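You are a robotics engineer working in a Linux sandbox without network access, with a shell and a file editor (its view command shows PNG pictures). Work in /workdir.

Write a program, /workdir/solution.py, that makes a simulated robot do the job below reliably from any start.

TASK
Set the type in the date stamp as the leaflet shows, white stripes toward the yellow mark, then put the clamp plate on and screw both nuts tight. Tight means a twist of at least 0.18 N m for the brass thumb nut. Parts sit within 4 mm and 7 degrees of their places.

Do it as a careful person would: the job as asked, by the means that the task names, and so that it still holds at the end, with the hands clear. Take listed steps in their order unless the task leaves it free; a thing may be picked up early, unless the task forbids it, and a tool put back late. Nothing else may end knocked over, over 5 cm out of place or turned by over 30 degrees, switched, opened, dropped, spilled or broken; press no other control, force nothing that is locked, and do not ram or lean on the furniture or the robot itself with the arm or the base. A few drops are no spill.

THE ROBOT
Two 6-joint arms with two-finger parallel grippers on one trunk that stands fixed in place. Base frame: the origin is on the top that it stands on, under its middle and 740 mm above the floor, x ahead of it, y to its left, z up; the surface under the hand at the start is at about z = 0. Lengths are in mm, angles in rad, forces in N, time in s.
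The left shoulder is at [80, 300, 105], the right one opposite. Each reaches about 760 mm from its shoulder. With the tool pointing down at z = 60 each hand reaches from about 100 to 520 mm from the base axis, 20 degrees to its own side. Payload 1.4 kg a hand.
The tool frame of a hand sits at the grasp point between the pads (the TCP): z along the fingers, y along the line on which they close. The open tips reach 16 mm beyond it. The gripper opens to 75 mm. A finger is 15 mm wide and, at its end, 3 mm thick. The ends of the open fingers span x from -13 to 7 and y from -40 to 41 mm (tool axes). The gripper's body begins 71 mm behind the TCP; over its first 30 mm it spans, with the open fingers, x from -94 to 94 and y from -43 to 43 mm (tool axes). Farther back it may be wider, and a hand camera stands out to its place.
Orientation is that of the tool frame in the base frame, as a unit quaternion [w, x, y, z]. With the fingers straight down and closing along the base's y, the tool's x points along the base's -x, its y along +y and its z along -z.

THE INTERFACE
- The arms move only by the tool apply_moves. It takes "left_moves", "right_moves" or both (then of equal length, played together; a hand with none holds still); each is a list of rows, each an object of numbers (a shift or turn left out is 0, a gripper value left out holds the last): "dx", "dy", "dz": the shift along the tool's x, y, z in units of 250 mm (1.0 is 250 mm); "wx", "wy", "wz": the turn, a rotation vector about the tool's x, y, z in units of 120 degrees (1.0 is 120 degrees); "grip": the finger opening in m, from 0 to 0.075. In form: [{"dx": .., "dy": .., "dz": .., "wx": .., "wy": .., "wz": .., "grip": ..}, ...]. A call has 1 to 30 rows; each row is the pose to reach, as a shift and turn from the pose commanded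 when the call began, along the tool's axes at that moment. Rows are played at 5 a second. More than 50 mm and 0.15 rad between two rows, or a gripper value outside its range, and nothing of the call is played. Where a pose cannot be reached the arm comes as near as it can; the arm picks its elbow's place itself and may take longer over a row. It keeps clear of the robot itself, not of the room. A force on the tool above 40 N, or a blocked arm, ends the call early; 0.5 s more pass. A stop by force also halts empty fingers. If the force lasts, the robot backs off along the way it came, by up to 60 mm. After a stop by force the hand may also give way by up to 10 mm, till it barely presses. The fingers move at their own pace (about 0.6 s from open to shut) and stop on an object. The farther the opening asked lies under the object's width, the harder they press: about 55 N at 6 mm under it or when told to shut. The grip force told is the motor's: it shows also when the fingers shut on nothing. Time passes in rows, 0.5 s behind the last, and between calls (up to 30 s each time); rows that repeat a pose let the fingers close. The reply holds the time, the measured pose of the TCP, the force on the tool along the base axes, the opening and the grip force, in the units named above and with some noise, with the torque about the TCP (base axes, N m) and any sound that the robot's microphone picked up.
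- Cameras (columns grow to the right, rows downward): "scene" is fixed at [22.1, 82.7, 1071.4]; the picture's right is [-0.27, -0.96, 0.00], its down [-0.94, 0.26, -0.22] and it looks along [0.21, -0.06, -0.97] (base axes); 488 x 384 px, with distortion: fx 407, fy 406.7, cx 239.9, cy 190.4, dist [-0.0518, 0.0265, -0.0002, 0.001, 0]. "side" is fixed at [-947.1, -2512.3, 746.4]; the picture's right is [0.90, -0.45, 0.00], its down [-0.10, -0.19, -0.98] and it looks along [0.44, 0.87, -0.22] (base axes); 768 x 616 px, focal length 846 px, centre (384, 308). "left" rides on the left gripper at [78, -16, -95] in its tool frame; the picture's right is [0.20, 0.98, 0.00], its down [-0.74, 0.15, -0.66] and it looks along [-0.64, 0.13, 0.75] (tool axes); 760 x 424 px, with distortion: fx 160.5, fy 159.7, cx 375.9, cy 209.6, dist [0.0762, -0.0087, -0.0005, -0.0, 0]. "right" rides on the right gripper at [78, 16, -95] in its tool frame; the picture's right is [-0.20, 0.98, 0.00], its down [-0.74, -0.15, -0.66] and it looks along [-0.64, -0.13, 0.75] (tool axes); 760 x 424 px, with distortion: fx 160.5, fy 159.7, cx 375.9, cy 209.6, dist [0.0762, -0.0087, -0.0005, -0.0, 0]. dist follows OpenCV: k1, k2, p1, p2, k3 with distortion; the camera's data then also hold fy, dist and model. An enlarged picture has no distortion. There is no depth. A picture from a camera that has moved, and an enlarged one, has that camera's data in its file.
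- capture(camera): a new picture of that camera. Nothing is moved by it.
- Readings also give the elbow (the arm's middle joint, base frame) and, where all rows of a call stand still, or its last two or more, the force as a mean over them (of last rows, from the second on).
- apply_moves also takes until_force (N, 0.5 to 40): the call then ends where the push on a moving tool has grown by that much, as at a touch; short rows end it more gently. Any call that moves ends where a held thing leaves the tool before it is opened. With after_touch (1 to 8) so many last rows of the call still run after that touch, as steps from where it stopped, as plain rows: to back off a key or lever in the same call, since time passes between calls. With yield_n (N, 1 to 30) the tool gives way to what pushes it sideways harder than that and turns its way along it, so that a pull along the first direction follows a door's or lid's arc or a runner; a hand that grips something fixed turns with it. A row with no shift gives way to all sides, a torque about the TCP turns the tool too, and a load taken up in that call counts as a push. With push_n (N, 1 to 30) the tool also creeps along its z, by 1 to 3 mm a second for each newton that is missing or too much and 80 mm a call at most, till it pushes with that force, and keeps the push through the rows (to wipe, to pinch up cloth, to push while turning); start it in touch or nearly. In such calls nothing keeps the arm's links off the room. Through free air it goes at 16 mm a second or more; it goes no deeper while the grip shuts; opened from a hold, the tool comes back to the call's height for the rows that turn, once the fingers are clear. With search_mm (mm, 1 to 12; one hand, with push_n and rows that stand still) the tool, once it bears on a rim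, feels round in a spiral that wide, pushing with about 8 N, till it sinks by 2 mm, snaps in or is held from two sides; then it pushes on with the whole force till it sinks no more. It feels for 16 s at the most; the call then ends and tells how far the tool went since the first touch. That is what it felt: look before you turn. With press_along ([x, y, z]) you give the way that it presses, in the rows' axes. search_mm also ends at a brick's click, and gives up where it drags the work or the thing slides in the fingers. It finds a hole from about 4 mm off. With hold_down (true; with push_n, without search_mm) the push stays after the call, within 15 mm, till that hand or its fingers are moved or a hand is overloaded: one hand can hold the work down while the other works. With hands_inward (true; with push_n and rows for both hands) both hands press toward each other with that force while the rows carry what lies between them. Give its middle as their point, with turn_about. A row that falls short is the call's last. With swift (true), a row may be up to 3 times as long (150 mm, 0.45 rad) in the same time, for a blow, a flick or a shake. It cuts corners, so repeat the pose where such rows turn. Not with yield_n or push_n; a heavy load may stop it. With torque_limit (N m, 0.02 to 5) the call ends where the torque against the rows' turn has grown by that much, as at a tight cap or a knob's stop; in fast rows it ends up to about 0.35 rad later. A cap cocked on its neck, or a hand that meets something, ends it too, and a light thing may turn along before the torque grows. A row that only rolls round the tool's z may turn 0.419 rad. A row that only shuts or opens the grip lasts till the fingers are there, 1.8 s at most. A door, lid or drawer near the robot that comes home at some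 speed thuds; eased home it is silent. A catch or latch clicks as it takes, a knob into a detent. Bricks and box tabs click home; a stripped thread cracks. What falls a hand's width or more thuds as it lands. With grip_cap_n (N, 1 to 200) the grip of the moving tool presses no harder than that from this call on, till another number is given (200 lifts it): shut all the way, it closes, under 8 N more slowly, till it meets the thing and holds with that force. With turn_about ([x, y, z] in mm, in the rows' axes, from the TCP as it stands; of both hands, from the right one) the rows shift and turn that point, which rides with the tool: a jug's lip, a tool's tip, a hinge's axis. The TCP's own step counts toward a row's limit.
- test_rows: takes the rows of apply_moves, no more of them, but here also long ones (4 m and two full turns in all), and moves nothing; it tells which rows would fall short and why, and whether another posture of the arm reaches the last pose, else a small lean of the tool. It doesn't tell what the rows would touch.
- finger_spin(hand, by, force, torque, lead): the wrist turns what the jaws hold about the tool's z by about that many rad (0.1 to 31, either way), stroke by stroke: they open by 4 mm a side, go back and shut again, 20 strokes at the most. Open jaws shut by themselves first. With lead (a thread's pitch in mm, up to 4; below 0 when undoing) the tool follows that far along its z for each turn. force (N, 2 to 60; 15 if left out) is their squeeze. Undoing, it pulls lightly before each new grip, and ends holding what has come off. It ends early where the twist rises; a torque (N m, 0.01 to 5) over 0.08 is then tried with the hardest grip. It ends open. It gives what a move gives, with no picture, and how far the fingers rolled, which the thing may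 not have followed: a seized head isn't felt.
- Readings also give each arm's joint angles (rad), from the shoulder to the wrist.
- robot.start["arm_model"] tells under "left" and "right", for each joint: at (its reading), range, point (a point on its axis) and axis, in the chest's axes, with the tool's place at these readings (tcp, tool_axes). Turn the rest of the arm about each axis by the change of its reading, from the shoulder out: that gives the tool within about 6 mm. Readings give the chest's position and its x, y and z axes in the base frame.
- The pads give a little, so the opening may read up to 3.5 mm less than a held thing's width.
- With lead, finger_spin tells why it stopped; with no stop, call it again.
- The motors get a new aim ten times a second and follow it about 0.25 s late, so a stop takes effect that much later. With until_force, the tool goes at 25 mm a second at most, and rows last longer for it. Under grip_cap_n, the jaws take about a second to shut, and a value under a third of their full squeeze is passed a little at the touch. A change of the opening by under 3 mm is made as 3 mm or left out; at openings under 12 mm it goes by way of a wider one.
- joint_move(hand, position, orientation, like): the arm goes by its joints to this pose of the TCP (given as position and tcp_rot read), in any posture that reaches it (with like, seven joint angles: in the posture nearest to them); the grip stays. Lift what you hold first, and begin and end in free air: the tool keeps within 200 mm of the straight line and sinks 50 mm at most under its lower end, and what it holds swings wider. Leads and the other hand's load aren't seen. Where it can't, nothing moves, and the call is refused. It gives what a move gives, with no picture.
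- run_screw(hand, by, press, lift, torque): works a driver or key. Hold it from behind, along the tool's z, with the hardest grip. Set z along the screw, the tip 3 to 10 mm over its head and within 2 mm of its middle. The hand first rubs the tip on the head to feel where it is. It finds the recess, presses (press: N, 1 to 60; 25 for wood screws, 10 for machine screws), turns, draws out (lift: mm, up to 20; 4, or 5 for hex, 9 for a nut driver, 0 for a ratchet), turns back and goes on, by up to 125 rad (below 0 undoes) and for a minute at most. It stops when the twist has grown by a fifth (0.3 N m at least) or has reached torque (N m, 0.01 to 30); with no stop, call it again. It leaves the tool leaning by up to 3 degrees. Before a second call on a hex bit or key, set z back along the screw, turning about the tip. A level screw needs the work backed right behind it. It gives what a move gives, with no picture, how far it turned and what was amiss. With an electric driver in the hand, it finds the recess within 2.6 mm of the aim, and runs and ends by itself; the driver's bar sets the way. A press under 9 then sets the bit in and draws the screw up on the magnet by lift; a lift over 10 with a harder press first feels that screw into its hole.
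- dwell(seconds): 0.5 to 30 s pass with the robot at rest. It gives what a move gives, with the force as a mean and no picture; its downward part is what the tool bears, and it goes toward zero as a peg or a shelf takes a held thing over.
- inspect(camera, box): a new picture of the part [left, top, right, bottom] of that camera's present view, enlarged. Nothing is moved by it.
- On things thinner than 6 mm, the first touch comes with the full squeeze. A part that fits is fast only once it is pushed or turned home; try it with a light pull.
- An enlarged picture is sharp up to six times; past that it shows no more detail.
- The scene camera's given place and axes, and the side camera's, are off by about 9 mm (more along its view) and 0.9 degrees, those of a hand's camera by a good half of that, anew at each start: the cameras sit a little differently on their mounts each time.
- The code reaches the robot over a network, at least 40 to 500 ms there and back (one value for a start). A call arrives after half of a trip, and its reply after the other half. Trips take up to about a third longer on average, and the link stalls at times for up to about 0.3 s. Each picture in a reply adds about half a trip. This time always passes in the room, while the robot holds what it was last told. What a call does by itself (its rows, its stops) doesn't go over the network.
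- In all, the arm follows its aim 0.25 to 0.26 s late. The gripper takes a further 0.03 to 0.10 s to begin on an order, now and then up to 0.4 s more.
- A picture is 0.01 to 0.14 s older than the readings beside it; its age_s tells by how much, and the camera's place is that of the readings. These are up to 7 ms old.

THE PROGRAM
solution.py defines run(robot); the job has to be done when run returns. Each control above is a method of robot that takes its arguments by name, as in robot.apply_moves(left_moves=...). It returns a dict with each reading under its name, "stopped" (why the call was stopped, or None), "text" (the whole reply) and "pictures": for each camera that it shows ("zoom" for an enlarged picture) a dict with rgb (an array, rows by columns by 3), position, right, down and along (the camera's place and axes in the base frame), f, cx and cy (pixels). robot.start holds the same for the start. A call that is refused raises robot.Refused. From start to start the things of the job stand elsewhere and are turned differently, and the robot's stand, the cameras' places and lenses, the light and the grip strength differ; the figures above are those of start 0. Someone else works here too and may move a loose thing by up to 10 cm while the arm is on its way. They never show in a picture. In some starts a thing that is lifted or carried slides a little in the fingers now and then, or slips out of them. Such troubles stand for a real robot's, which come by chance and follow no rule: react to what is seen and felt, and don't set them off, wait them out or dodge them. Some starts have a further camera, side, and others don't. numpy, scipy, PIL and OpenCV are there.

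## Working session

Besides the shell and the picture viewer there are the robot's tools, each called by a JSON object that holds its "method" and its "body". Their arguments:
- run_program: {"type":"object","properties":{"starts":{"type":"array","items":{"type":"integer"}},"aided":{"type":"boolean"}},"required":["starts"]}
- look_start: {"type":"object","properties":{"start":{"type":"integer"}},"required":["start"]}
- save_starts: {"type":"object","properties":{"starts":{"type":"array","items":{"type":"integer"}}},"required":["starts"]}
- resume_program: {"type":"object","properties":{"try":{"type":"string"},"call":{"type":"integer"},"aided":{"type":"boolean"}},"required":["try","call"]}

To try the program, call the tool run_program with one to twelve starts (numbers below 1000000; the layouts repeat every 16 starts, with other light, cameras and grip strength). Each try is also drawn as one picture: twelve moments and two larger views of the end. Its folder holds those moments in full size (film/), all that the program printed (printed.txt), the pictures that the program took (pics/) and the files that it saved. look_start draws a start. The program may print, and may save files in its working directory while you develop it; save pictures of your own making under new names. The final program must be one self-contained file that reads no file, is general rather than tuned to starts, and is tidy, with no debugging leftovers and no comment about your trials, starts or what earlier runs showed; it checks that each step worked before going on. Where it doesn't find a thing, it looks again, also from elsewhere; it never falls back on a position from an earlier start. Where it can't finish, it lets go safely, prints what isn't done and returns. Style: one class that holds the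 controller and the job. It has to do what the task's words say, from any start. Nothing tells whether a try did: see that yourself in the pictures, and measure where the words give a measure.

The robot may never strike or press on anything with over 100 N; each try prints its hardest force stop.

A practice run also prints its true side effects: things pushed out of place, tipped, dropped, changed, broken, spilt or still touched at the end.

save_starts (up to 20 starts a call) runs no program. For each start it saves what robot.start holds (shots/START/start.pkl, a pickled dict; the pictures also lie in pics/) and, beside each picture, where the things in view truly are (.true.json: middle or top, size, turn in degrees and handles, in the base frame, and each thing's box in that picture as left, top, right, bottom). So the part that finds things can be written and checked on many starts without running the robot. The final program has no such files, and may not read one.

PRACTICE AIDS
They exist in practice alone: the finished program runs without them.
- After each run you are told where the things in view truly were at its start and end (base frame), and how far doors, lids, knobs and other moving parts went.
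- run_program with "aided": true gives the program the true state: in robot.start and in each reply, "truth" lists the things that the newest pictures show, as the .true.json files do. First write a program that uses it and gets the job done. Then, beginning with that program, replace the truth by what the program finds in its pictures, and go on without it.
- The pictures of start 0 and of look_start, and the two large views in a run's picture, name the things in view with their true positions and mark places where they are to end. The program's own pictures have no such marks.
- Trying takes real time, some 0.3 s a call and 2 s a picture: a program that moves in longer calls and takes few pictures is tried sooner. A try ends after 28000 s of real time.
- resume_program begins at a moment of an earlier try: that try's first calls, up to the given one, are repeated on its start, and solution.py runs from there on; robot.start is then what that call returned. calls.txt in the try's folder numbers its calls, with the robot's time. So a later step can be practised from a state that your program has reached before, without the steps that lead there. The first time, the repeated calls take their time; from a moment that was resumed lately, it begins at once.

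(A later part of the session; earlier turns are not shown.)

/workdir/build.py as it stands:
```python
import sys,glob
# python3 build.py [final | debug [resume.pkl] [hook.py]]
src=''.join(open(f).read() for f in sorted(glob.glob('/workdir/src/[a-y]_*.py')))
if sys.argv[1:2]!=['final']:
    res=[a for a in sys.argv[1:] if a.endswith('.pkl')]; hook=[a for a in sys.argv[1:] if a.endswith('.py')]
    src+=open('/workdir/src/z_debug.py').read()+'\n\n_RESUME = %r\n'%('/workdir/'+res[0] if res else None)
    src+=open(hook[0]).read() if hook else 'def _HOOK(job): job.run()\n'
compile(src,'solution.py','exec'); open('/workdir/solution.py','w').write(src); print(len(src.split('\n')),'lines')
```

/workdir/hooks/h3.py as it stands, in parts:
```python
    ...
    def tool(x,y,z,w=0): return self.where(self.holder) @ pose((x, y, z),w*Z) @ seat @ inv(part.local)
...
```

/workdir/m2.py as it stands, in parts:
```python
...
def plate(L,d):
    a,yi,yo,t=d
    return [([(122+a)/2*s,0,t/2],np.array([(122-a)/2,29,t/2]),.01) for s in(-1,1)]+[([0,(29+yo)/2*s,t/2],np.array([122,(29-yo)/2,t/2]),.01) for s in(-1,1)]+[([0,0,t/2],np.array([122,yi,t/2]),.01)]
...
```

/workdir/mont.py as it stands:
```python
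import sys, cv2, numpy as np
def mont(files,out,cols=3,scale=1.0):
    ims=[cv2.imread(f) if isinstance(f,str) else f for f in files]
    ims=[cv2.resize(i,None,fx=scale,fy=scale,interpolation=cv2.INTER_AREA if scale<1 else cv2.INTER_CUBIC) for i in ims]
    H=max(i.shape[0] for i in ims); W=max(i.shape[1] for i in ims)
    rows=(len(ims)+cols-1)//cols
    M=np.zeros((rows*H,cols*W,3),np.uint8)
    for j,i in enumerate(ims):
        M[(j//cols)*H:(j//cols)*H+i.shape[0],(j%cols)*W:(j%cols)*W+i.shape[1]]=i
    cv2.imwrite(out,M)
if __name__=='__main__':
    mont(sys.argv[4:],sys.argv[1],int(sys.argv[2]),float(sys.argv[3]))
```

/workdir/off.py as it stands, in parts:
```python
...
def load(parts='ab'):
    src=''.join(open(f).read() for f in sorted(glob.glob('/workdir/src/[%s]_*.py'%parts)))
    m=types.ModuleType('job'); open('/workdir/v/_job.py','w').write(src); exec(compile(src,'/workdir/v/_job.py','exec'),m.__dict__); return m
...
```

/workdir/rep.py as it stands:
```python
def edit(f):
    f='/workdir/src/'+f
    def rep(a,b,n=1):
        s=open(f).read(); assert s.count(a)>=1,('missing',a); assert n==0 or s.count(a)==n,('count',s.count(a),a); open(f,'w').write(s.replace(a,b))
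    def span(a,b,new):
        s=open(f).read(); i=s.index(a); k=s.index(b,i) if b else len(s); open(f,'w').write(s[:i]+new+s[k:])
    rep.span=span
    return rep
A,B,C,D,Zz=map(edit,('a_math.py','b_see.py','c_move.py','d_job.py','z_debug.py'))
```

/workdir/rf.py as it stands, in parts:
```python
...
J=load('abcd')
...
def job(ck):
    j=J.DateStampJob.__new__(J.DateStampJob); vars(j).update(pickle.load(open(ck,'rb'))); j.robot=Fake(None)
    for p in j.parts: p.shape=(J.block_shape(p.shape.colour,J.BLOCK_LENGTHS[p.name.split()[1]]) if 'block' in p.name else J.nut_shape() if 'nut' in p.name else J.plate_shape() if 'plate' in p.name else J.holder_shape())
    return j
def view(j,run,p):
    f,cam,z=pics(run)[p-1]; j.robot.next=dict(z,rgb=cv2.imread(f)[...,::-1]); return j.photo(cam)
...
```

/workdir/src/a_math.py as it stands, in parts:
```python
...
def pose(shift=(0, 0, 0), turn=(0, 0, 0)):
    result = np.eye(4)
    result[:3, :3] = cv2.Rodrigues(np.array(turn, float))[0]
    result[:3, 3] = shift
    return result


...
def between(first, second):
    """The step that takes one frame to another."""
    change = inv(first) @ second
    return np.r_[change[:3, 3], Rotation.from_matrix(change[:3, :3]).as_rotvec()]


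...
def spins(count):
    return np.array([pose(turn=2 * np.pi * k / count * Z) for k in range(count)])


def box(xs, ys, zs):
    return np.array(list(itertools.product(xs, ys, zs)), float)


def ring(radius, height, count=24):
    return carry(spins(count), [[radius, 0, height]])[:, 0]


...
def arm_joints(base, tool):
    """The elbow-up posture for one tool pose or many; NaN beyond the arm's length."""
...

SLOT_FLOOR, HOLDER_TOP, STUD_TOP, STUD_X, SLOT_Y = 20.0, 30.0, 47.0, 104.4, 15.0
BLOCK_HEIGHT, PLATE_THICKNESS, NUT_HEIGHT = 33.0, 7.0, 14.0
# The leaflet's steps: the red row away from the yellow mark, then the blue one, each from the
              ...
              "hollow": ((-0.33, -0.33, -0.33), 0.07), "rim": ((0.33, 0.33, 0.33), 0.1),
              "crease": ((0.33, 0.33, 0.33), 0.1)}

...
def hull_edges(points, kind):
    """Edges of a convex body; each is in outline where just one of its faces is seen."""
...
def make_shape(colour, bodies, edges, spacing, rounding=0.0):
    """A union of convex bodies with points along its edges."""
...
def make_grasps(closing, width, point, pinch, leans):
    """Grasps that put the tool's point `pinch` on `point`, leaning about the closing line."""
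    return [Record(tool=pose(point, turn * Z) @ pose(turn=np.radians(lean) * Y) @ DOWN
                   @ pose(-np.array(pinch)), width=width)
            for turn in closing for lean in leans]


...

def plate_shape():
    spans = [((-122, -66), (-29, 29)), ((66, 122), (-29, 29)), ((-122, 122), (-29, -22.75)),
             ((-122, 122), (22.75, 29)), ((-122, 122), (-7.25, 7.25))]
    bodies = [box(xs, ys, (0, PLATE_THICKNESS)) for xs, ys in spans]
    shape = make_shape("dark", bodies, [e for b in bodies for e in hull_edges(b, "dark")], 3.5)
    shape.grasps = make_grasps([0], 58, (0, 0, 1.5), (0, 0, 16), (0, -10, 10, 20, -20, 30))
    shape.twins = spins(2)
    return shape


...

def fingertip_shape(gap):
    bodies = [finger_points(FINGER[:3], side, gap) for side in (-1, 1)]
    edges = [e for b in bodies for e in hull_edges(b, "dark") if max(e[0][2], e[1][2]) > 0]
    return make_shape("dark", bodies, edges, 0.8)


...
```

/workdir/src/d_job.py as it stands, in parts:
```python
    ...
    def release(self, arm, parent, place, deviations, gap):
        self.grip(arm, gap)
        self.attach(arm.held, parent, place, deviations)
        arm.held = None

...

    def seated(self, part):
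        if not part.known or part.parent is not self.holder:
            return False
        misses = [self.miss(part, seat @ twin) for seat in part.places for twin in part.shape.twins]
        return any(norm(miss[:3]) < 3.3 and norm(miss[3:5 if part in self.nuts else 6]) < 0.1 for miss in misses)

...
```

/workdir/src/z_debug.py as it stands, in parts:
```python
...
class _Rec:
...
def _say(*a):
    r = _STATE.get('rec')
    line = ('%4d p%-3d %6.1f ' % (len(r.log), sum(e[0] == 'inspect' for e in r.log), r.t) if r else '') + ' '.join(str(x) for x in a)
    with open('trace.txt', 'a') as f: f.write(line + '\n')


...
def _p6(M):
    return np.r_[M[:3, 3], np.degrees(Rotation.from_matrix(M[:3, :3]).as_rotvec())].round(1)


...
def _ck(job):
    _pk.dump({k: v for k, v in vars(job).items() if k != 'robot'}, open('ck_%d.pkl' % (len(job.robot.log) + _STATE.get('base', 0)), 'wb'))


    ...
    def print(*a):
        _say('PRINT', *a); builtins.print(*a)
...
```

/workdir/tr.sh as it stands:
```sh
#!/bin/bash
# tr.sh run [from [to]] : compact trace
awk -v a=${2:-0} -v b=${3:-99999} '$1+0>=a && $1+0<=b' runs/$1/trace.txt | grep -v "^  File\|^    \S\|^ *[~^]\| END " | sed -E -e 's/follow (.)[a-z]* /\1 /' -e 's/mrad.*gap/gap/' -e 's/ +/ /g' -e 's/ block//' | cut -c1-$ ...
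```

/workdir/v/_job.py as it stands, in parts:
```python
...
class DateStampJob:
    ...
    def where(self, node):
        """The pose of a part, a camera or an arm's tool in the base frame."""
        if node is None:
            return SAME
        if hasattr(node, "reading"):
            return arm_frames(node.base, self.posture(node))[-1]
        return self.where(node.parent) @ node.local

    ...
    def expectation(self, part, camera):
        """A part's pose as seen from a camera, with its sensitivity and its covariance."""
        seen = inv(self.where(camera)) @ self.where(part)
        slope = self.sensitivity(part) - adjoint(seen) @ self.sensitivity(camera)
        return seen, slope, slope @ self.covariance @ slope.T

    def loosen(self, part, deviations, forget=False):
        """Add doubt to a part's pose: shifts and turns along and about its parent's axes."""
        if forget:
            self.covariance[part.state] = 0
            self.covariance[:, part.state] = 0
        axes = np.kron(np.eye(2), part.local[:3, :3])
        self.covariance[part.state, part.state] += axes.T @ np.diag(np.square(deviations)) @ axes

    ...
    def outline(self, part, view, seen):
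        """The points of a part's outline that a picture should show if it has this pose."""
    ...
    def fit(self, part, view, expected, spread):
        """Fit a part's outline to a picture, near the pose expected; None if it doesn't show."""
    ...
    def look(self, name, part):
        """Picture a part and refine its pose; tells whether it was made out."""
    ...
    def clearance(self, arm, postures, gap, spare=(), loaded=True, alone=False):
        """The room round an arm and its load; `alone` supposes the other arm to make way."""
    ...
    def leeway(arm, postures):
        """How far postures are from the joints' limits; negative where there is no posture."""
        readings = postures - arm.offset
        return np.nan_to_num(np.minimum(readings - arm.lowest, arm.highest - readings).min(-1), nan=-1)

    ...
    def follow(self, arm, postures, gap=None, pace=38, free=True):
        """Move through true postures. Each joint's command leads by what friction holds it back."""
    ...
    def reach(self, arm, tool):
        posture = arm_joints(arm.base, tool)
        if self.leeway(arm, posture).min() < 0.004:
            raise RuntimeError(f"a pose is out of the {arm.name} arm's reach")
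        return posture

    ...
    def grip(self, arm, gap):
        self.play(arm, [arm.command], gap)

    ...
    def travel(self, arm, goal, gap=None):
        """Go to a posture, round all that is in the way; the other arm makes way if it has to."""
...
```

{"method": "resume_program", "body": {"try": "018_start0", "call": 431}}

```text
start 0: the program ran to its end; ended at 780 s after 28 calls; force stops 0; side effects: none; picture: runs/019_start0/film.png
truly, at the start (base frame, mm): type holder middle [228.0, -118.0, 24.0], turned 6.0 degrees; red word block middle [346.0, 195.0, 17.0], turned -168.0 degrees; red day block middle [154.0, -296.0, 17.0], turned -116.0 degrees; red month block middle [467.0, 222.0, 17.0], turned -11.0 degrees; red year block middle [442.0, -394.0, 17.0], turned 132.0 degrees; blue word block middle [388.0, -358.0, 17.0], turned 81.0 degrees; blue day block middle [137.0, -32.0, 17.0], turned 34.0 degrees; blue month block middle [208.0, -363.0, 17.0], turned -119.0 degrees; blue year block middle [339.0, 28.0, 17.0], turned -135.0 degrees; clamp plate middle [427.0, -133.0, 4.0], turned -85.0 degrees; brass thumb nut middle [239.0, -22.0, 7.0], turned 37.0 degrees; brass thumb nut middle [299.0, -377.0, 7.0], turned 62.0 degrees; date stamp leaflet middle [603.0, -245.0, 133.0], turned -89.0 degrees
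truly, at the end (base frame, mm): type holder middle [228.0, -118.0, 24.0], turned 6.0 degrees; red word block middle [269.0, -99.0, 37.0], turned 6.0 degrees; red day block middle [236.0, -102.0, 37.0], turned 6.0 degrees; red month block middle [213.0, -104.0, 37.0], turned 6.0 degrees; red year block middle [181.0, -108.0, 37.0], turned 6.0 degrees; blue word block middle [270.0, -129.0, 37.0], turned 6.0 degrees; blue day block middle [238.0, -132.0, 37.0], turned 6.0 degrees; blue month block middle [214.0, -135.0, 37.0], turned 6.0 degrees; blue year block middle [183.0, -138.0, 37.0], turned 6.0 degrees; clamp plate middle [228.0, -117.0, 34.0], turned -174.0 degrees; brass thumb nut middle [124.0, -129.0, 51.0], turned -176.0 degrees; brass thumb nut middle [299.0, -377.0, 7.0], turned 62.0 degrees
sim 780 s, wall 206 s, 28 calls
```

```bash
cd /workdir && W=900 ./tr.sh 019_start0
```

```text
 1 p1 0.0 fit clamp plate right sup 0.94 share 0.53 surp 1.8 [-1. -0.5 1.8 -0.3 -0.3 -0.3]
 1 p1 0.0 look right clamp plate True [ 0.1 0.1 30. 0. -0. 180. ] facing 0
 1 p1 0.0 plan nut 1 ('right', array([ 0. , -0. , 19. , -173.9, 46.6, 0. ]), 26)
 1 p1 0.0 > pick nut 1
 2 p1 539.4 r [234.5 -14.2 61.2] err [-2. 2.2 -0.3] gap 42.6 F [-0.4, -3.1, 0.0]
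 3 p2 539.4 fit nut 1 right sup 0.87 share 1.00 surp 0.4 [-0.2 -2.1 3.2 -0.1 -0. 0. ]
 3 p2 539.4 fit nut 1 right sup 0.38 share 1.00 surp 2.0 [2.4 0.2 3.2 1.4 0.2 0. ]
 3 p2 539.4 identify brass [235. -16. 12.] nut 1 [236.4 -16.4 0.5 0. 0. -0. ] 0
 3 p2 539.4 look right nut 1 True [236.4 -16.4 0.5 0. 0. -0. ] facing 0
 4 p2 541.3 r [235. -14.2 28.6] err [-1.4 2.2 0.1] gap 42.6 F [1.4, -0.9, 1.8]
 5 p2 542.4 r [236.2 -15.7 19.4] err [-0.2 0.7 -0.1] gap 42.6 F [-0.6, 1.8, 1.3]
 6 p2 543.6 grip right 0 24.4
 7 p2 544.8 r [236.4 -17. 26.2] err [ 0. -0.6 -1.3] gap 24.4 F [-0.3, -0.3, -3.4]
 8 p2 546.2 r [237. -15.3 61. ] err [ 0.6 1.1 -0.5] gap 24.4 F [0.0, -0.8, -2.7]
 9 p3 546.2 fit nut 1 right sup 1.00 share 0.60 surp 0.5 [ 0.9 -0.4 -0.6 -0. -0. 0. ]
 9 p3 546.2 hold [ -1.6 0.9 19.3 -173.9 46.4 0. ]
 9 p3 546.2 plan nut 1 {'seated': np.True_, 'place': array([-104.4, 0. , 37. , 0. , 0. , -60. ])}
 10 p3 549.1 r [ 126.9 -123.1 100.2] err [ 0.3 0.6 -1. ] gap 24.4 F [1.1, 3.7, 1.2]
 11 p4 549.1 fit clamp plate right sup 0.82 share 0.23 surp 0.5 [ 0.9 0.8 -0.8 -0.1 -0.2 0.1]
 11 p4 549.1 look right clamp plate True [ 0.1 0.1 30. 0. -0. 180. ] facing 0
 12 p5 549.1 fit nut 1 right sup 0.98 share 0.60 surp 0.0 [-0. -0. 0. 0. 0. -0.]
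 12 p5 549.1 hold [ -1.6 0.9 19.3 173.9 -46.4 0.1]
 14 p6 552.5 r [ 125.4 -124.3 72.1] err [-0.9 -0.1 -1.1] gap 24.4 F [-0.4, 0.6, 1.0]
 15 p7 552.5 fit clamp plate right sup 1.00 share 0.11 surp 0.8 [-0.5 -0.2 -0.4 -0.1 -0. -0.2]
 15 p7 552.5 look right clamp plate False [ 0.1 0.1 30. 0. -0. 180. ] facing 0
 17 p7 554.9 settle right [-0.4 0.1 -0.5] [ 0. -0.1 -0.1] lag [ 7. -5. 9. -6. 5. 5.]
 17 p7 554.9 miss nut 1 [ 0.05 -0.44 13.52 -0.05 0.04 -0.09]
 17 p7 554.9 miss nut 1 [ 0.05 -0.44 13.52 -0.05 0.04 -0.09]
 17 p7 554.9 miss [ 0.05 -0.44 13.52 -0. 0. -0. ]
 19 p8 556.5 r [ 127. -123.6 68.3] err [ 0.7 0.6 -0.9] gap 24.4 F [-0.2, 1.3, 0.9]
 19 p8 556.5 miss nut 1 [ 0.81 0.4 9.12 -0.14 -0.04 -0.02]
 19 p8 556.5 miss 10 [ 0.81 0.4 9.12 -0. -0. -0. ]
 20 p8 557.5 r [ 127.1 -123.4 65.9] err [ 0.8 0.8 -0.3] gap 24.4 F [-1.2, -0.2, 0.9]
 20 p8 557.5 miss nut 1 [ 0.98 0.63 6.73 -0.06 -0.12 -0.1 ]
 20 p8 557.5 miss 7 [ 0.98 0.63 6.73 -0. -0. -0. ]
 21 p8 558.5 r [ 127.4 -123.2 64.5] err [1.2 1. 1.3] gap 24.4 F [-1.5, 1.7, 4.4]
 21 p8 558.5 miss nut 1 [ 1.35 0.84 5.35 0.02 -0.2 -0.1 ]
 21 p8 558.5 miss 4 [ 1.35 0.84 5.35 0. -0. -0. ]
 23 p9 621.5 REPLY finger_spin ['fingers rolled: 2.601', 'strokes: 4']
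 23 p9 621.5 SPIN t: 621.5 | left_position: [287.0, 289.4, 185.2] | left_tcp_rot: [0.215, 0.026, 0.976, -0.011] | left_contact_force: [-0.2, -1.1, -0.4] | left_mean force: [0.24, 0.08, 0.05] | left_moment: [0.03, 0.03, -0.02] | left_finger_gap: 23.0 | left_gripper_force: 0.0 | left_joint angles: [0.035, -0.374, 0.0, 1.901, 1.18, 1.552, -0.014] | left_elbow: [-15.9, 303.1, 351.1] | right_position: [126.5, -134.4, 60.7] | right_tcp_rot: [-0.009, 0.487, 0.873, -0.013] | right_contact_force: [0.7, 1.0, 0.8] | right_mean force: [1.43, 0.92, 1.12] | right_moment: [0.03, -0.12, -0.03] | right_finger_gap: 75.0 | right_gripper_force: 0.1 | right_joint angles: [0.944, -0.408, 0.0, 2.405, 1.173, 1.555, 1.962] | right_elbow: [10.0, -368.9, 347.1] | chest position: [-0.0, -0.4, 105.1] | chest axes: [[1.0, 0.0, 0.0], [0.0, 1.0, 0.0], [0.0, 0.0, 1.0]] | fingers rolled: 2.601 | strokes: 4
 23 p9 621.5 miss [-1.34 0.55 3.06 0.02 -0. -2.68]
 25 p10 700.6 REPLY finger_spin ['fingers rolled: 0.401', 'strokes: 3']
 25 p10 700.6 SPIN t: 700.6 | left_position: [287.2, 289.4, 185.3] | left_tcp_rot: [0.216, 0.026, 0.976, -0.011] | left_contact_force: [-0.7, 0.1, 0.5] | left_mean force: [0.08, -0.07, 0.08] | left_moment: [0.02, 0.02, -0.01] | left_finger_gap: 23.0 | left_gripper_force: 0.1 | left_joint angles: [0.035, -0.374, 0.0, 1.901, 1.18, 1.552, -0.014] | left_elbow: [-15.9, 303.1, 351.1] | right_position: [123.1, -136.1, 55.5] | right_tcp_rot: [-0.017, 0.312, 0.95, -0.022] | right_contact_force: [-0.3, 0.1, 1.8] | right_mean force: [0.28, -0.11, 1.95] | right_moment: [0.1, -0.11, 0.01] | right_finger_gap: 74.5 | right_gripper_force: 0.0 | right_joint angles: [0.93, -0.318, 0.0, 2.375, 1.138, 1.552, 1.564] | right_elbow: [23.0, -350.0, 356.2] | chest position: [-0.0, -0.4, 105.1] | chest axes: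 [[1.0, 0.0, 0.0], [0.0, 1.0, 0.0], [0.0, 0.0, 1.0]] | fingers rolled: 0.401 | strokes: 3
 25 p10 700.6 miss [-6.26 -1.94 -2.97 -0.02 -0.01 -2.29]
 27 p11 779.5 REPLY finger_spin ['fingers rolled: 0.052', 'strokes: 3']
 27 p11 779.5 SPIN t: 779.5 | left_position: [287.2, 289.5, 185.3] | left_tcp_rot: [0.217, 0.025, 0.976, -0.011] | left_contact_force: [-0.3, 0.0, -0.3] | left_mean force: [0.02, 0.0, 0.03] | left_moment: [0.0, -0.03, 0.01] | left_finger_gap: 23.0 | left_gripper_force: 0.0 | left_joint angles: [0.035, -0.374, 0.0, 1.901, 1.178, 1.552, -0.014] | left_elbow: [-15.9, 303.1, 351.1] | right_position: [127.9, -136.2, 62.6] | right_tcp_rot: [-0.021, 0.536, 0.844, -0.021] | right_contact_force: [-0.8, 1.3, 0.7] | right_mean force: [-0.88, 0.6, 0.38] | right_moment: [0.02, -0.05, -0.02] | right_finger_gap: 75.0 | right_gripper_force: 0.0 | right_joint angles: [0.92, -0.414, 0.0, 2.403, 1.197, 1.534, 2.051] | right_elbow: [8.0, -369.0, 347.2] | chest position: [-0.0, -0.4, 105.1] | chest axes: [[1.0, 0.0, 0.0], [0.0, 1.0, 0.0], [0.0, 0.0, 1.0]] | fingers rolled: 0.052 | strokes: 3
 27 p11 779.5 miss [-1.19 -1.55 4.86 -0.02 0.01 -2.79]
```

```bash
cd /workdir && python3 pv.py 019_start0 5 6 8 9 10 11 -s0.7 -n; cat pv.py | head -30
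```

```text
12 12
# python3 pv.py run p1 p2 ... : montage of pictures (trace numbering) with fitted outlines -> v/m.png
import sys,glob,pickle,cv2,numpy as np
from mont import mont
run=sys.argv[1]; run=run if run.startswith('runs') else 'runs/'+run
fs=sorted(glob.glob(run+'/pics/*_zoom.png'),key=lambda f:int(f.split('/')[-1].split('_')[0]))
log,fits=pickle.load(open(run+'/log.pkl','rb'))
n=sum(e[0]=='inspect' for e in log); fs=fs[len(fs)-n:] if len(fs)>n else fs
ims=[]; plain='-n' in sys.argv; sc=[float(a[2:]) for a in sys.argv if a.startswith('-s')]
for p in [int(a) for a in sys.argv[2:] if a[0]!='-']:
    im=cv2.imread(fs[p-1])
    for k,name,px,ok in ([] if plain else fits or []):
        if k==p:
            for q in px: cv2.circle(im,(int(q[0]*16),int(q[1]*16)),16,(0,255,0) if ok else (255,0,255),-1,cv2.LINE_AA,4)
    cv2.putText(im,'p%d'%p,(5,20),0,0.7,(255,255,255),2); ims.append(im)
print(n,len(fs))
mont(ims,'v/m.png',min(len(ims),2 if len(ims)<=4 else 3),sc[0] if sc else 1 if len(ims)<=2 else 0.8 if len(ims)<=4 else 0.6)
```

View /workdir/v/m.png

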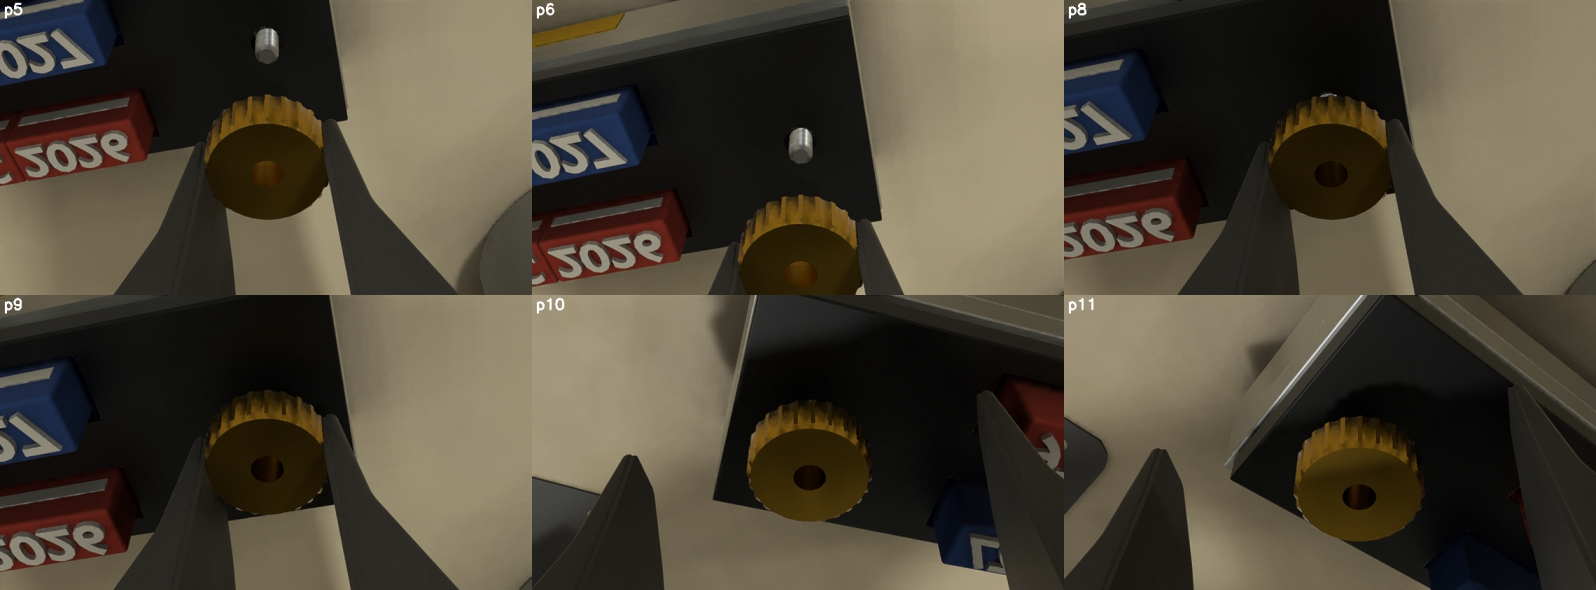

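```bash
cd /workdir && ls runs/019_start0; cat shots/0/pics/000_scene.true.json | head -c 1500; echo; tail -12 runs/019_start0/calls.txt; python3 - <<'E'
import pickle
log,f=pickle.load(open('runs/019_start0/log.pkl','rb'))
for n,k,r in log:
    if n=='apply_moves': print(r['right_moment'],r['right_contact_force'],r['right_gripper_force'])
E
```

```text
calls.txt
ck_449.pkl
ck_453.pkl
film
film.png
log.pkl
pics
printed.txt
solution.py
trace.txt
{"time_s": 0.0, "things": [{"name": "type holder", "centre": [228.0, -118.0, 24.0], "size": [244.0, 62.0, 47.0], "yaw": 6.0, "tilt": 0, "foot_top_z": [0.0, 47.0], "box": [269, 146, 328, 240]}, {"name": "red word block", "centre": [346.0, 195.0, 17.0], "size": [46.0, 18.0, 34.0], "yaw": -168.0, "tilt": 0, "foot_top_z": [0.0, 34.0], "box": [166, 171, 181, 191]}, {"name": "red day block", "centre": [154.0, -296.0, 17.0], "size": [19.0, 18.0, 34.0], "yaw": -116.0, "tilt": 0, "foot_top_z": [0.0, 34.0], "box": [365, 198, 376, 207]}, {"name": "red month block", "centre": [467.0, 222.0, 17.0], "size": [28.0, 18.0, 34.0], "yaw": -11.0, "tilt": 0, "foot_top_z": [0.0, 34.0], "box": [150, 136, 158, 150]}, {"name": "red year block", "centre": [442.0, -394.0, 17.0], "size": [36.0, 18.0, 34.0], "yaw": 132.0, "tilt": 0, "foot_top_z": [0.0, 34.0]}, {"name": "blue word block", "centre": [388.0, -358.0, 17.0], "size": [46.0, 18.0, 34.0], "yaw": 81.0, "tilt": 0, "foot_top_z": [0.0, 34.0], "box": [353, 112, 363, 123]}, {"name": "blue day block", "centre": [137.0, -32.0, 17.0], "size": [19.0, 18.0, 34.0], "yaw": 34.0, "tilt": 0, "foot_top_z": [0.0, 34.0], "box": [271, 229, 281, 240]}, {"name": "blue month block", "centre": [208.0, -363.0, 17.0], "size": [28.0, 18.0, 34.0], "yaw": -119.0, "tilt": 0, "foot_top_z": [0.0, 34.0], "box": [380, 171, 392, 182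]}, {"name": "blue year block", "centre": [339.0, 28.0, 17.0], "size": [36.0, 18.0, 34.0], "yaw": -135.0, "tilt": 0, "foot_top_z": [0.0, 34.0], "box"
448 554.9 s apply_moves
449 555.2 s inspect
450 556.5 s apply_moves
451 557.5 s apply_moves
452 558.5 s apply_moves
453 558.8 s inspect
454 621.5 s finger_spin
455 621.8 s inspect
456 700.6 s finger_spin
457 700.9 s inspect
458 779.5 s finger_spin
459 779.7 s inspect
[0.0, 0.02, 0.01] [-0.4, -3.1, 0.0] 0.0
[0.0, 0.04, 0.01] [1.4, -0.9, 1.8] 0.2
[-0.04, 0.04, -0.02] [-0.6, 1.8, 1.3] 0.1
[-0.03, 0.02, 0.02] [-0.3, 1.0, 3.3] 54.7
[0.09, 0.0, -0.01] [-0.3, -0.3, -3.4] 55.8
[0.03, -0.02, 0.01] [0.0, -0.8, -2.7] 54.7
[0.04, -0.02, 0.05] [1.1, 3.7, 1.2] 55.1
[-0.03, -0.01, 0.04] [-0.4, 0.6, 1.0] 54.8
[0.02, 0.03, 0.03] [-1.0, -2.3, -1.0] 55.0
[0.01, -0.05, -0.01] [-0.8, 0.1, -2.1] 55.2
[-0.06, 0.03, -0.02] [-0.2, 1.3, 0.9] 54.6
[-0.03, 0.02, -0.02] [-1.2, -0.2, 0.9] 54.6
[0.06, -0.13, -0.01] [-1.5, 1.7, 4.4] 55.4
```

```bash
cd /workdir && cat rf.py; cat dry.py; grep -n "plate" runs/017_start0/trace.txt | grep fit | head; grep -n "plate" runs/018_start0/trace.txt | grep fit
```

```text
# refit helpers on stored pictures
from off import *
J=load('abcd')
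def pics(run):
    fs=sorted(glob.glob(f'runs/{run}/pics/*_zoom.png'),key=lambda f:int(f.split('/')[-1].split('_')[0]))
    log,fits=pickle.load(open(f'runs/{run}/log.pkl','rb')); ins=[e for e in log if e[0]=='inspect']
    return [(f,e[1]['camera'],e[2]['pictures']['zoom']) for f,e in zip(fs[len(fs)-len(ins):],ins)]
def job(ck):
    j=J.DateStampJob.__new__(J.DateStampJob); vars(j).update(pickle.load(open(ck,'rb'))); j.robot=Fake(None)
    for p in j.parts: p.shape=(J.block_shape(p.shape.colour,J.BLOCK_LENGTHS[p.name.split()[1]]) if 'block' in p.name else J.nut_shape() if 'nut' in p.name else J.plate_shape() if 'plate' in p.name else J.holder_shape())
    return j
def view(j,run,p):
    f,cam,z=pics(run)[p-1]; j.robot.next=dict(z,rgb=cv2.imread(f)[...,::-1]); return j.photo(cam)
def p6(M):
    from scipy.spatial.transform import Rotation
    return np.r_[M[:3,3],np.degrees(Rotation.from_matrix(M[:3,:3]).as_rotvec())].round(2)
from off import *
from scipy.spatial.transform import Rotation
J=load('abcd')
class Kin:
    class Refused(Exception): pass
    def __init__(s,start): s.start=start; s.r={k:v for k,v in start.items() if k!='pictures'}; s.r['text']=''; s.r['stopped']=None; s.t=0; s.cmd={}
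    def put(s,h,M):
        s.cmd[h]=M; s.r[h+'_position']=M[:3,3]; s.r[h+'_tcp_rot']=np.roll(Rotation.from_matrix(M[:3,:3]).as_quat(),1)
    def joint_move(s,hand,position,orientation,like):
        M=J.pose(position); M[:3,:3]=Rotation.from_quat(np.roll(orientation,-1)).as_matrix(); s.put(hand,M); s.t+=1; return s.r
    def apply_moves(s,left_moves=None,right_moves=None,**k):
        h='left' if left_moves else 'right'; rows=left_moves or right_moves; M0=s.cmd[h]; last=M0
        for r in rows:
            M=J.moved(M0,np.array([r[a] for a in('dx','dy','dz','wx','wy','wz')])*np.repeat([250,np.radians(120)],3)); d=J.between(last,M); last=M
            assert np.linalg.norm(d[:3])<50 and np.linalg.norm(d[3:])<.15,d
            if 'grip' in r: s.r[h+'_finger_gap']=r['grip']*1000 or s.width
        s.put(h,M); s.t+=.7+.2*len(rows); return s.r
def make(i):
    s=pickle.load(open(f'shots/{i}/start.pkl','rb')); R=Kin(s); j=J.DateStampJob(R); tr=truth(i); nuts=iter(j.nuts)
    for a in j.arms: a.lag*=0
    for t in tr:
        M=J.pose(t['centre'][:2]+[0],np.radians(t['yaw'])*J.Z); n=t['name']
        if 'leaflet' in n: j.leaflet=J.Record(score=1,seen=np.linalg.inv(j.where(j.cameras['scene']))@M); continue
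        p=next(nuts) if 'nut' in n else j.holder if 'holder' in n else [p for p in j.parts if p.name==n][0]
        j.attach(p,None,M,[1]*6); p.facing=2
    for p in j.parts:
        if not p.known: print('  (not in truth)',p.name); j.attach(p,None,J.pose((300,100,0)),[1]*6); p.facing=2
    j.map_room(); j.look=lambda *a:True; j.check_hold=lambda a:None; j.close_up=lambda *a:None
    pick=j.pick; j.moves=[]
    def pk(part,g): R.width=g.width; j.moves.append(part.name.replace(' block','')[0:7].replace(' ','')+':'+g.arm.name[0]+'%d'%np.degrees(np.arccos(-(j.where(part)@g.tool)[2,2].clip(-1,1)))); pick(part,g)
    j.pick=pk; return j,R
if __name__=='__main__':
  for i in map(int,sys.argv[1:]) if sys.argv[1:] else range(16):
    t0=time.time(); j,R=make(i)
    try:
        for a in j.arms: j.park(a)
        for a in j.arms*2: st=j.viewpoint([a],j.loose(),np.ones(len(j.loose()))); j.travel(a,st.posture,75); j.park(a)
        for b in j.blocks: j.install(b)
    except RuntimeError as e: print('FAIL',e)
    print(i,'sim %.0f cpu %.0f'%(R.t,time.time()-t0),len(j.moves),' '.join(j.moves),flush=True)
4:   2 p2      0.0     fit clamp plate right sup 0.75 share 0.82 surp 0.2 [ 0.1  0.1 -0.1 -0.   0.  -0. ]
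6:   4 p2    532.6     fit clamp plate right sup 0.87 share 0.59 surp 11.1 [-3.3 -1.1  3.3 -0.4  0.2 -0.1]
```

```bash
cd /workdir && python3 - <<'E'
from rep import *
A("BLOCK_HEIGHT, PLATE_THICKNESS, NUT_HEIGHT = 33.0, 7.0, 14.0","BLOCK_HEIGHT, PLATE_THICKNESS, NUT_HEIGHT = 33.0, 8.0, 14.0")
A.span("def plate_shape():","    shape.grasps = make_grasps([0], 58",'''def plate_shape(r=1.0):
    spans = [((-122, -66), (-29, 29)), ((66, 122), (-29, 29)), ((-122, 122), (-29, -22.75)),
             ((-122, 122), (22.75, 29)), ((-122, 122), (-7.25, 7.25))]
    bodies = [box(*np.array([xs, ys, (0, PLATE_THICKNESS)]) + (r, -r)) for xs, ys in spans]
    shape = make_shape("dark", bodies, [e for b in bodies for e in hull_edges(b, "dark")], 3.5, r)
''')
A("def fingertip_shape(gap):",'''def stud_shape(r=2.9):
    """What shows of a stud above the clamp plate."""
    body = np.vstack([ring(r, HOLDER_TOP + PLATE_THICKNESS, 12), ring(r, STUD_TOP - 0.8, 12),
                      ring(r - 0.8, STUD_TOP, 12)])
    return make_shape("steel", [body], hull_edges(body, "steel"), 0.5)


def fingertip_shape(gap):''')
A('''"crease": ((0.33, 0.33, 0.33), 0.1)}''','''"crease": ((0.33, 0.33, 0.33), 0.1), "steel": ((0.33, 0.33, 0.33), 0.15)}''')
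E
cat > t1.py <<'E'
from rf import *
import copy
np.set_printoptions(precision=2,suppress=True)
ims=[]
for r in (0.01,0.5,1.0,1.5,2):
  out=[]
  for ck,run,p in (('runs/018_start0/ck_431.pkl','019_start0',1),('runs/019_start0/ck_449.pkl','019_start0',4),('runs/019_start0/ck_449.pkl','019_start0',6)):
    j=job(ck); j.plate.shape=J.plate_shape(r); v=view(j,run,p)
    j.loosen(j.plate,(1,1,1,.01,.01,.01)); seen,_,sp=j.expectation(j.plate,v.camera); f=j.fit(j.plate,v,seen,sp)
    out.append('%.2f %.2f %s'%(f.support,f.share,J.between(seen,f.seen)[:3]))
  print(r,out)
for r in (2.6,2.8,3.0,3.2):
  for p in (5,6):
    j=job('runs/019_start0/ck_449.pkl'); v=view(j,'019_start0',p)
    st=J.Record(name='stud',parent=j.holder,local=J.pose((-104.4,0,0)),state=None,shape=J.stud_shape(r))
    seen,_,sp=j.expectation(st,v.camera); f=j.fit(st,v,seen,sp+np.diag([1,1,1,0,0,0]))
    print(r,p,f and (f.support,f.share,f.outline.weight.sum(),J.between(seen,f.seen)[:3]))
    im=v.rgb[...,::-1].astype(np.uint8).copy(); c=f.outline.pixel.mean(0).astype(int); im=cv2.resize(im[c[1]-40:c[1]+40,c[0]-40:c[0]+40],None,fx=5,fy=5,interpolation=cv2.INTER_CUBIC)
    for q in (f.outline.pixel-c+40.5)*5: cv2.circle(im,(int(q[0]),int(q[1])),1,(0,255,0),-1)
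    ims.append(im)
from mont import mont
mont(ims,'v/m.png',4,0.7)
E
python3 t1.py
```

```text
0.01 ['0.93 0.54 [-0.16  0.07 -0.87]', '0.96 0.20 [ 0.26  0.38 -0.71]', '0.93 0.10 [ 0.35  0.46 -0.33]']
0.5 ['0.93 0.54 [-0.1   0.08 -0.5 ]', '0.96 0.20 [ 0.26  0.23 -0.59]', '0.93 0.10 [ 0.36  0.29 -0.27]']
1.0 ['0.92 0.54 [ 0.02  0.09 -0.14]', '0.96 0.19 [ 0.27  0.17 -0.34]', '0.92 0.09 [ 0.37  0.13 -0.21]']
1.5 ['0.91 0.54 [0.14 0.09 0.22]', '0.45 0.46 [ 0.25  1.86 -0.6 ]', '0.71 0.18 [0.38 0.5  0.45]']
2 ['0.90 0.53 [-0.02  0.11  0.55]', '0.47 0.60 [ 0.27  2.24 -0.78]', '0.94 0.32 [ 0.37 -1.43  0.95]']
2.6 5 (np.float64(0.5382224640435922), np.float64(1.0), np.float64(32.35710116506818), array([-1.  , -1.39,  0.66]))
2.6 6 (np.float64(0.5734759914745321), np.float64(1.0), np.float64(32.49170814768339), array([-0.43, -1.87,  0.98]))
2.8 5 (np.float64(1.0), np.float64(1.0), np.float64(33.77546129604398), array([-0.88, -2.21,  2.2 ]))
2.8 6 (np.float64(0.9819132480196172), np.float64(1.0), np.float64(33.926527293742545), array([-0.81, -2.25,  2.11]))
3.0 5 (np.float64(1.0), np.float64(1.0), np.float64(34.71321107244627), array([-0.48, -0.97,  0.02]))
3.0 6 (np.float64(1.0), np.float64(1.0), np.float64(34.88686467367176), array([-0.47, -1.1 ,  0.12]))
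3.2 5 (np.float64(1.0), np.float64(1.0), np.float64(35.497188399552414), array([ 0.03,  0.66, -3.09]))
3.2 6 (np.float64(1.0), np.float64(1.0), np.float64(35.68731418419075), array([-0.01,  0.51, -2.93]))
```

View /workdir/v/m.png

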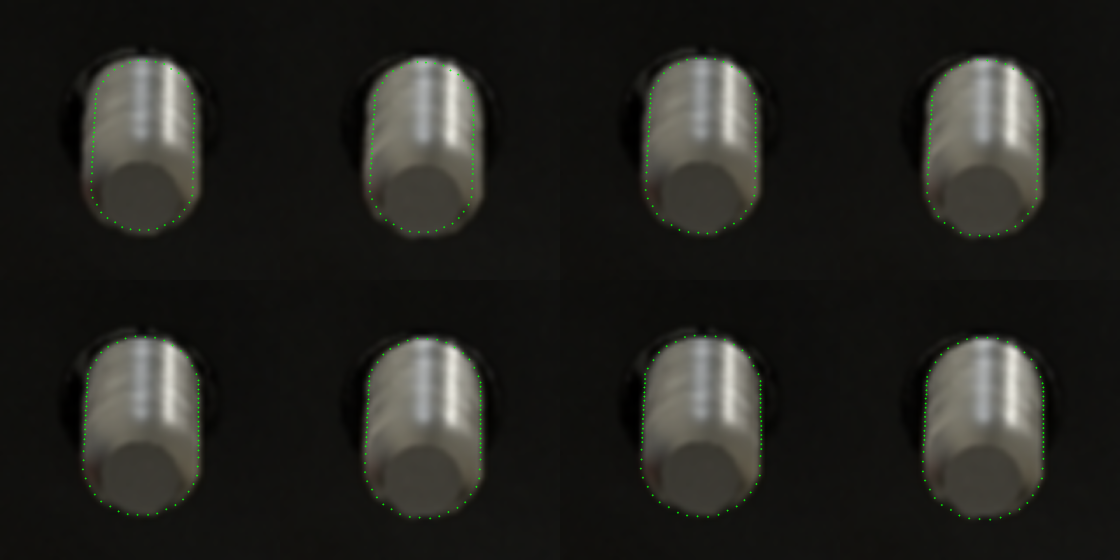

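```bash
cd /workdir && python3 - <<'E'
from rep import *
A("47.0, 104.4, 15.0","47.0, 104.5, 15.0")
A("def plate_shape(r=1.0):","def plate_shape():")
A("(0, PLATE_THICKNESS)]) + (r, -r)) for","(0, PLATE_THICKNESS)]) + (1, -1)) for")
A('''hull_edges(b, "dark")], 3.5, r)''','''hull_edges(b, "dark")], 3.5, 1.0)''')
A.span("def stud_shape(r=2.9):",'    return make_shape("steel"','''def stud_shape():
    """What shows of a stud above the clamp plate."""
    body = np.vstack([ring(3, HOLDER_TOP + PLATE_THICKNESS, 12), ring(3, STUD_TOP - 0.8, 12),
                      ring(2.2, STUD_TOP, 12)])
''')
D("    def seated(self, part):",'''    def widest_stroke(self, nut):
        """The arm and the tool's poses on the nut that turn it farthest clockwise in one go."""
        best = Record(merit=0)
        place = self.where(nut)
        for arm, grasp in itertools.product(self.arms, nut.shape.grasps):
            tools = inv(spins(72)) @ pose(Z) @ grasp.tool
            postures = arm_joints(arm.base, place @ tools)
            free = self.leeway(arm, postures) > 0.07
            if free.any():
                free[free] = self.clearance(arm, postures[free], 38, [nut, self.holder, self.plate],
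                                            loaded=False, alone=True) > 3
            lengths = [np.argmin(np.roll(free, -first)) for first in range(len(free))]
            first = np.argmax(lengths)
            merit = min(lengths[first], 40) * grasp.tool[2, 2] ** 2
            if merit > best.merit:
                best = Record(merit=merit, arm=arm, tools=np.roll(tools, -first, 0)[:lengths[first]])
        if best.merit < 5:
            raise RuntimeError(f"there is no room to turn {nut.name}")
        return best.arm, best.tools

    def seated(self, part):''')
E
cat > hooks/h6.py <<'E'
def _HOOK(job):
    self=job; nut=self.nuts[0]; arm=nut.parent; seat=nut.places[0]
    def tr(r):
        for t in r.get('truth',[]):
            if ('nut' in t['name'] and t['centre'][2]>20) or 'holder' in t['name']: _say('   TRUTH',t)
    def last(tag):
        r=self.robot.log[-1][2]; _say(tag,'M',r[arm.name+'_moment'],'F',r[arm.name+'_contact_force'],'lag',(1e3*(arm.reading-arm.command)).round(),'G',r[arm.name+'_gripper_force'],arm.gap,r['stopped'])
    def lk():
        self.loosen(self.holder,(1,1,0,0,0,0.01)); self.loosen(nut,(0,0,0.7,0,0,0)); self.look(arm.name,nut); tr(self.robot.log[-1][2]); _say('   holder',_p6(self.where(self.holder)))
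    _say('j6',arm.reading[5])
    here=self.where(arm); c=self.where(nut)[:3,3]
    ts=[pose(c,-a*Z)@pose(-c)@here for a in np.arange(1,30)*0.1]; ps=arm_joints(arm.base,np.array(ts)); ps=ps[:np.argmin(np.r_[self.leeway(arm,ps)>0.07,False])]
    _say('first stroke',len(ps)); self.follow(arm,ps,free=False); last('first')
    self.release(arm,self.holder,self.where(self.holder)@pose(6*Z)@seat,(0.2,0.2,1.5,0.003,0.003,0.01),36)
    lk()
    a2,tools=self.widest_stroke(nut); _say('stroke',a2.name,len(tools),_p6(tools[0]),_p6(tools[-1]))
    self.travel(arm,self.reach(arm,self.where(nut)@tools[0]),36) if False else None
    k0=int(np.argmin([norm(between(self.where(arm),self.where(nut)@t)[3:]) for t in tools]))
    for k in range(16):
        self.follow(arm,self.reach(arm,self.where(nut)@tools[k0::-1]),36); k0=len(tools)-1; last('back')
        if k%3==0: lk()
        self.grip(arm,0); last('grip')
        ps=self.reach(arm,self.where(nut)@tools)
        for part in np.array_split(ps[1:],3):
            self.follow(arm,part,free=False); last('turn')
            if abs(self.robot.log[-1][2][arm.name+'_moment'][2])>0.5: return
        self.grip(arm,36); last('open'); lk()
        _ck(job)
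E
python3 build.py debug runs/019_start0/ck_453.pkl hooks/h6.py
```

```text
1682 lines
```

{"method": "resume_program", "body": {"try": "019_start0", "call": 453, "aided": true}}

```text
start 0: the program ran to its end; ended at 574 s after 7 calls; force stops 0; side effects: stamp nut0 is still touched; picture: runs/020_start0/film.png
truly, at the start (base frame, mm): type holder middle [228.0, -118.0, 24.0], turned 6.0 degrees; red word block middle [346.0, 195.0, 17.0], turned -168.0 degrees; red day block middle [154.0, -296.0, 17.0], turned -116.0 degrees; red month block middle [467.0, 222.0, 17.0], turned -11.0 degrees; red year block middle [442.0, -394.0, 17.0], turned 132.0 degrees; blue word block middle [388.0, -358.0, 17.0], turned 81.0 degrees; blue day block middle [137.0, -32.0, 17.0], turned 34.0 degrees; blue month block middle [208.0, -363.0, 17.0], turned -119.0 degrees; blue year block middle [339.0, 28.0, 17.0], turned -135.0 degrees; clamp plate middle [427.0, -133.0, 4.0], turned -85.0 degrees; brass thumb nut middle [239.0, -22.0, 7.0], turned 37.0 degrees; brass thumb nut middle [299.0, -377.0, 7.0], turned 62.0 degrees; date stamp leaflet middle [603.0, -245.0, 133.0], turned -89.0 degrees
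truly, at the end (base frame, mm): type holder middle [228.0, -118.0, 24.0], turned 5.0 degrees; red word block middle [267.0, -99.0, 37.0], turned 5.0 degrees; red month block middle [211.0, -105.0, 37.0], turned 6.0 degrees; red year block middle [180.0, -108.0, 37.0], turned 6.0 degrees; blue word block middle [270.0, -129.0, 37.0], turned 5.0 degrees; blue month block middle [214.0, -134.0, 37.0], turned 6.0 degrees; blue year block middle [183.0, -137.0, 37.0], turned 6.0 degrees; clamp plate middle [228.0, -118.0, 34.0], turned -175.0 degrees; brass thumb nut middle [125.0, -128.0, 51.0], turned -169.0 degrees; brass thumb nut middle [299.0, -377.0, 7.0], turned 62.0 degrees
Traceback (most recent call last):
  File "solution.py", line 1644, in run
    _HOOK(job)
    ~~~~~^^^^^
  File "solution.py", line 1676, in _HOOK
    ps=self.reach(arm,self.where(nut)@tools)
  File "solution.py", line 1073, in reach
    raise RuntimeError(f"a pose is out of the {arm.name} arm's reach")
RuntimeError: a pose is out of the right arm's reach

sim 574 s, wall 20 s, 7 calls
```

```bash
cd /workdir && W=400 ./tr.sh 020_start0
```

```text
 0 p0 0.0 j6 -0.4003087068983903
 0 p0 0.0 first stroke 27
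 2 p0 566.1 r [ 128.1 -128.1 63.7] err [ 0.2 -1.1 -1.1] gap 24.4 F [1.4, 4.0, 1.1]
 2 p0 566.1 first M [-0.28, 0.06, 0.05] F [1.4, 4.0, 1.1] lag [-6. 12. -5. -8. 5. -5.] G 55.7 24.4 None
 3 p0 567.1 grip right 36 36.4
 4 p1 567.1 fit nut 1 right sup 0.85 share 1.00 surp 1.3 [-0.4 -0.1 -2.2 0.2 -0. 0. ]
 4 p1 567.1 look right nut 1 True [-104.5 -0. 42.7 0. -0. 0. ] facing 0
 4 p1 567.1 TRUTH {'name': 'type holder', 'centre': [228.0, -118.0, 24.0], 'size': [244.0, 62.0, 47.0], 'yaw': 6.0, 'tilt': 0, 'foot_top_z': [0.0, 47.0]}
 4 p1 567.1 TRUTH {'name': 'brass thumb nut', 'centre': [125.0, -128.0, 51.0], 'size': [26.0, 26.0, 14.0], 'yaw': -169.0, 'tilt': 0, 'foot_top_z': [44.0, 58.0]}
 4 p1 567.1 holder [ 229.4 -112. 1.8 0.1 0.5 7.6]
 4 p1 567.1 stroke left 48 [ -0. -0. 20. -46.6 173.9 0. ] [ 0. -0. 20. -175.7 39. 0. ]
 5 p1 572.5 r [ 124.9 -124.2 64.4] err [-1.4 1.8 -0.9] gap 36.4 F [-2.2, -3.7, -0.9]
 5 p1 572.5 back M [-0.05, 0.01, -0.05] F [-2.2, -3.7, -0.9] lag [ 2. -1. 9. 6. -1. 11.] G 0.1 36.4 None
 6 p2 572.5 fit nut 1 right sup 0.82 share 1.00 surp 0.3 [-0.6 1. 0.1 0. 0.1 -0.1]
 6 p2 572.5 look right nut 1 True [-104.5 0. 42.7 0. -0. 0. ] facing 0
 6 p2 572.5 TRUTH {'name': 'type holder', 'centre': [228.0, -118.0, 24.0], 'size': [244.0, 62.0, 47.0], 'yaw': 6.0, 'tilt': 0, 'foot_top_z': [0.0, 47.0]}
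 6 p2 572.5 TRUTH {'name': 'brass thumb nut', 'centre': [125.0, -128.0, 51.0], 'size': [26.0, 26.0, 14.0], 'yaw': -169.0, 'tilt': 0, 'foot_top_z': [44.0, 58.0]}
 6 p2 572.5 holder [ 229. -111.8 1.8 0.1 0.5 7.5]
 7 p2 574.2 grip right 0 24.6
 7 p2 574.2 grip M [0.06, 0.01, -0.04] F [-1.3, -1.8, -0.1] lag [ 1. -2. 10. 5. -7. 8.] G 54.8 24.6 None
 7 p2 574.2 Traceback (most recent call last):
RuntimeError: a pose is out of the right arm's reach

 7 p2 574.2 PRINT Traceback (most recent call last):
RuntimeError: a pose is out of the right arm's reach
```

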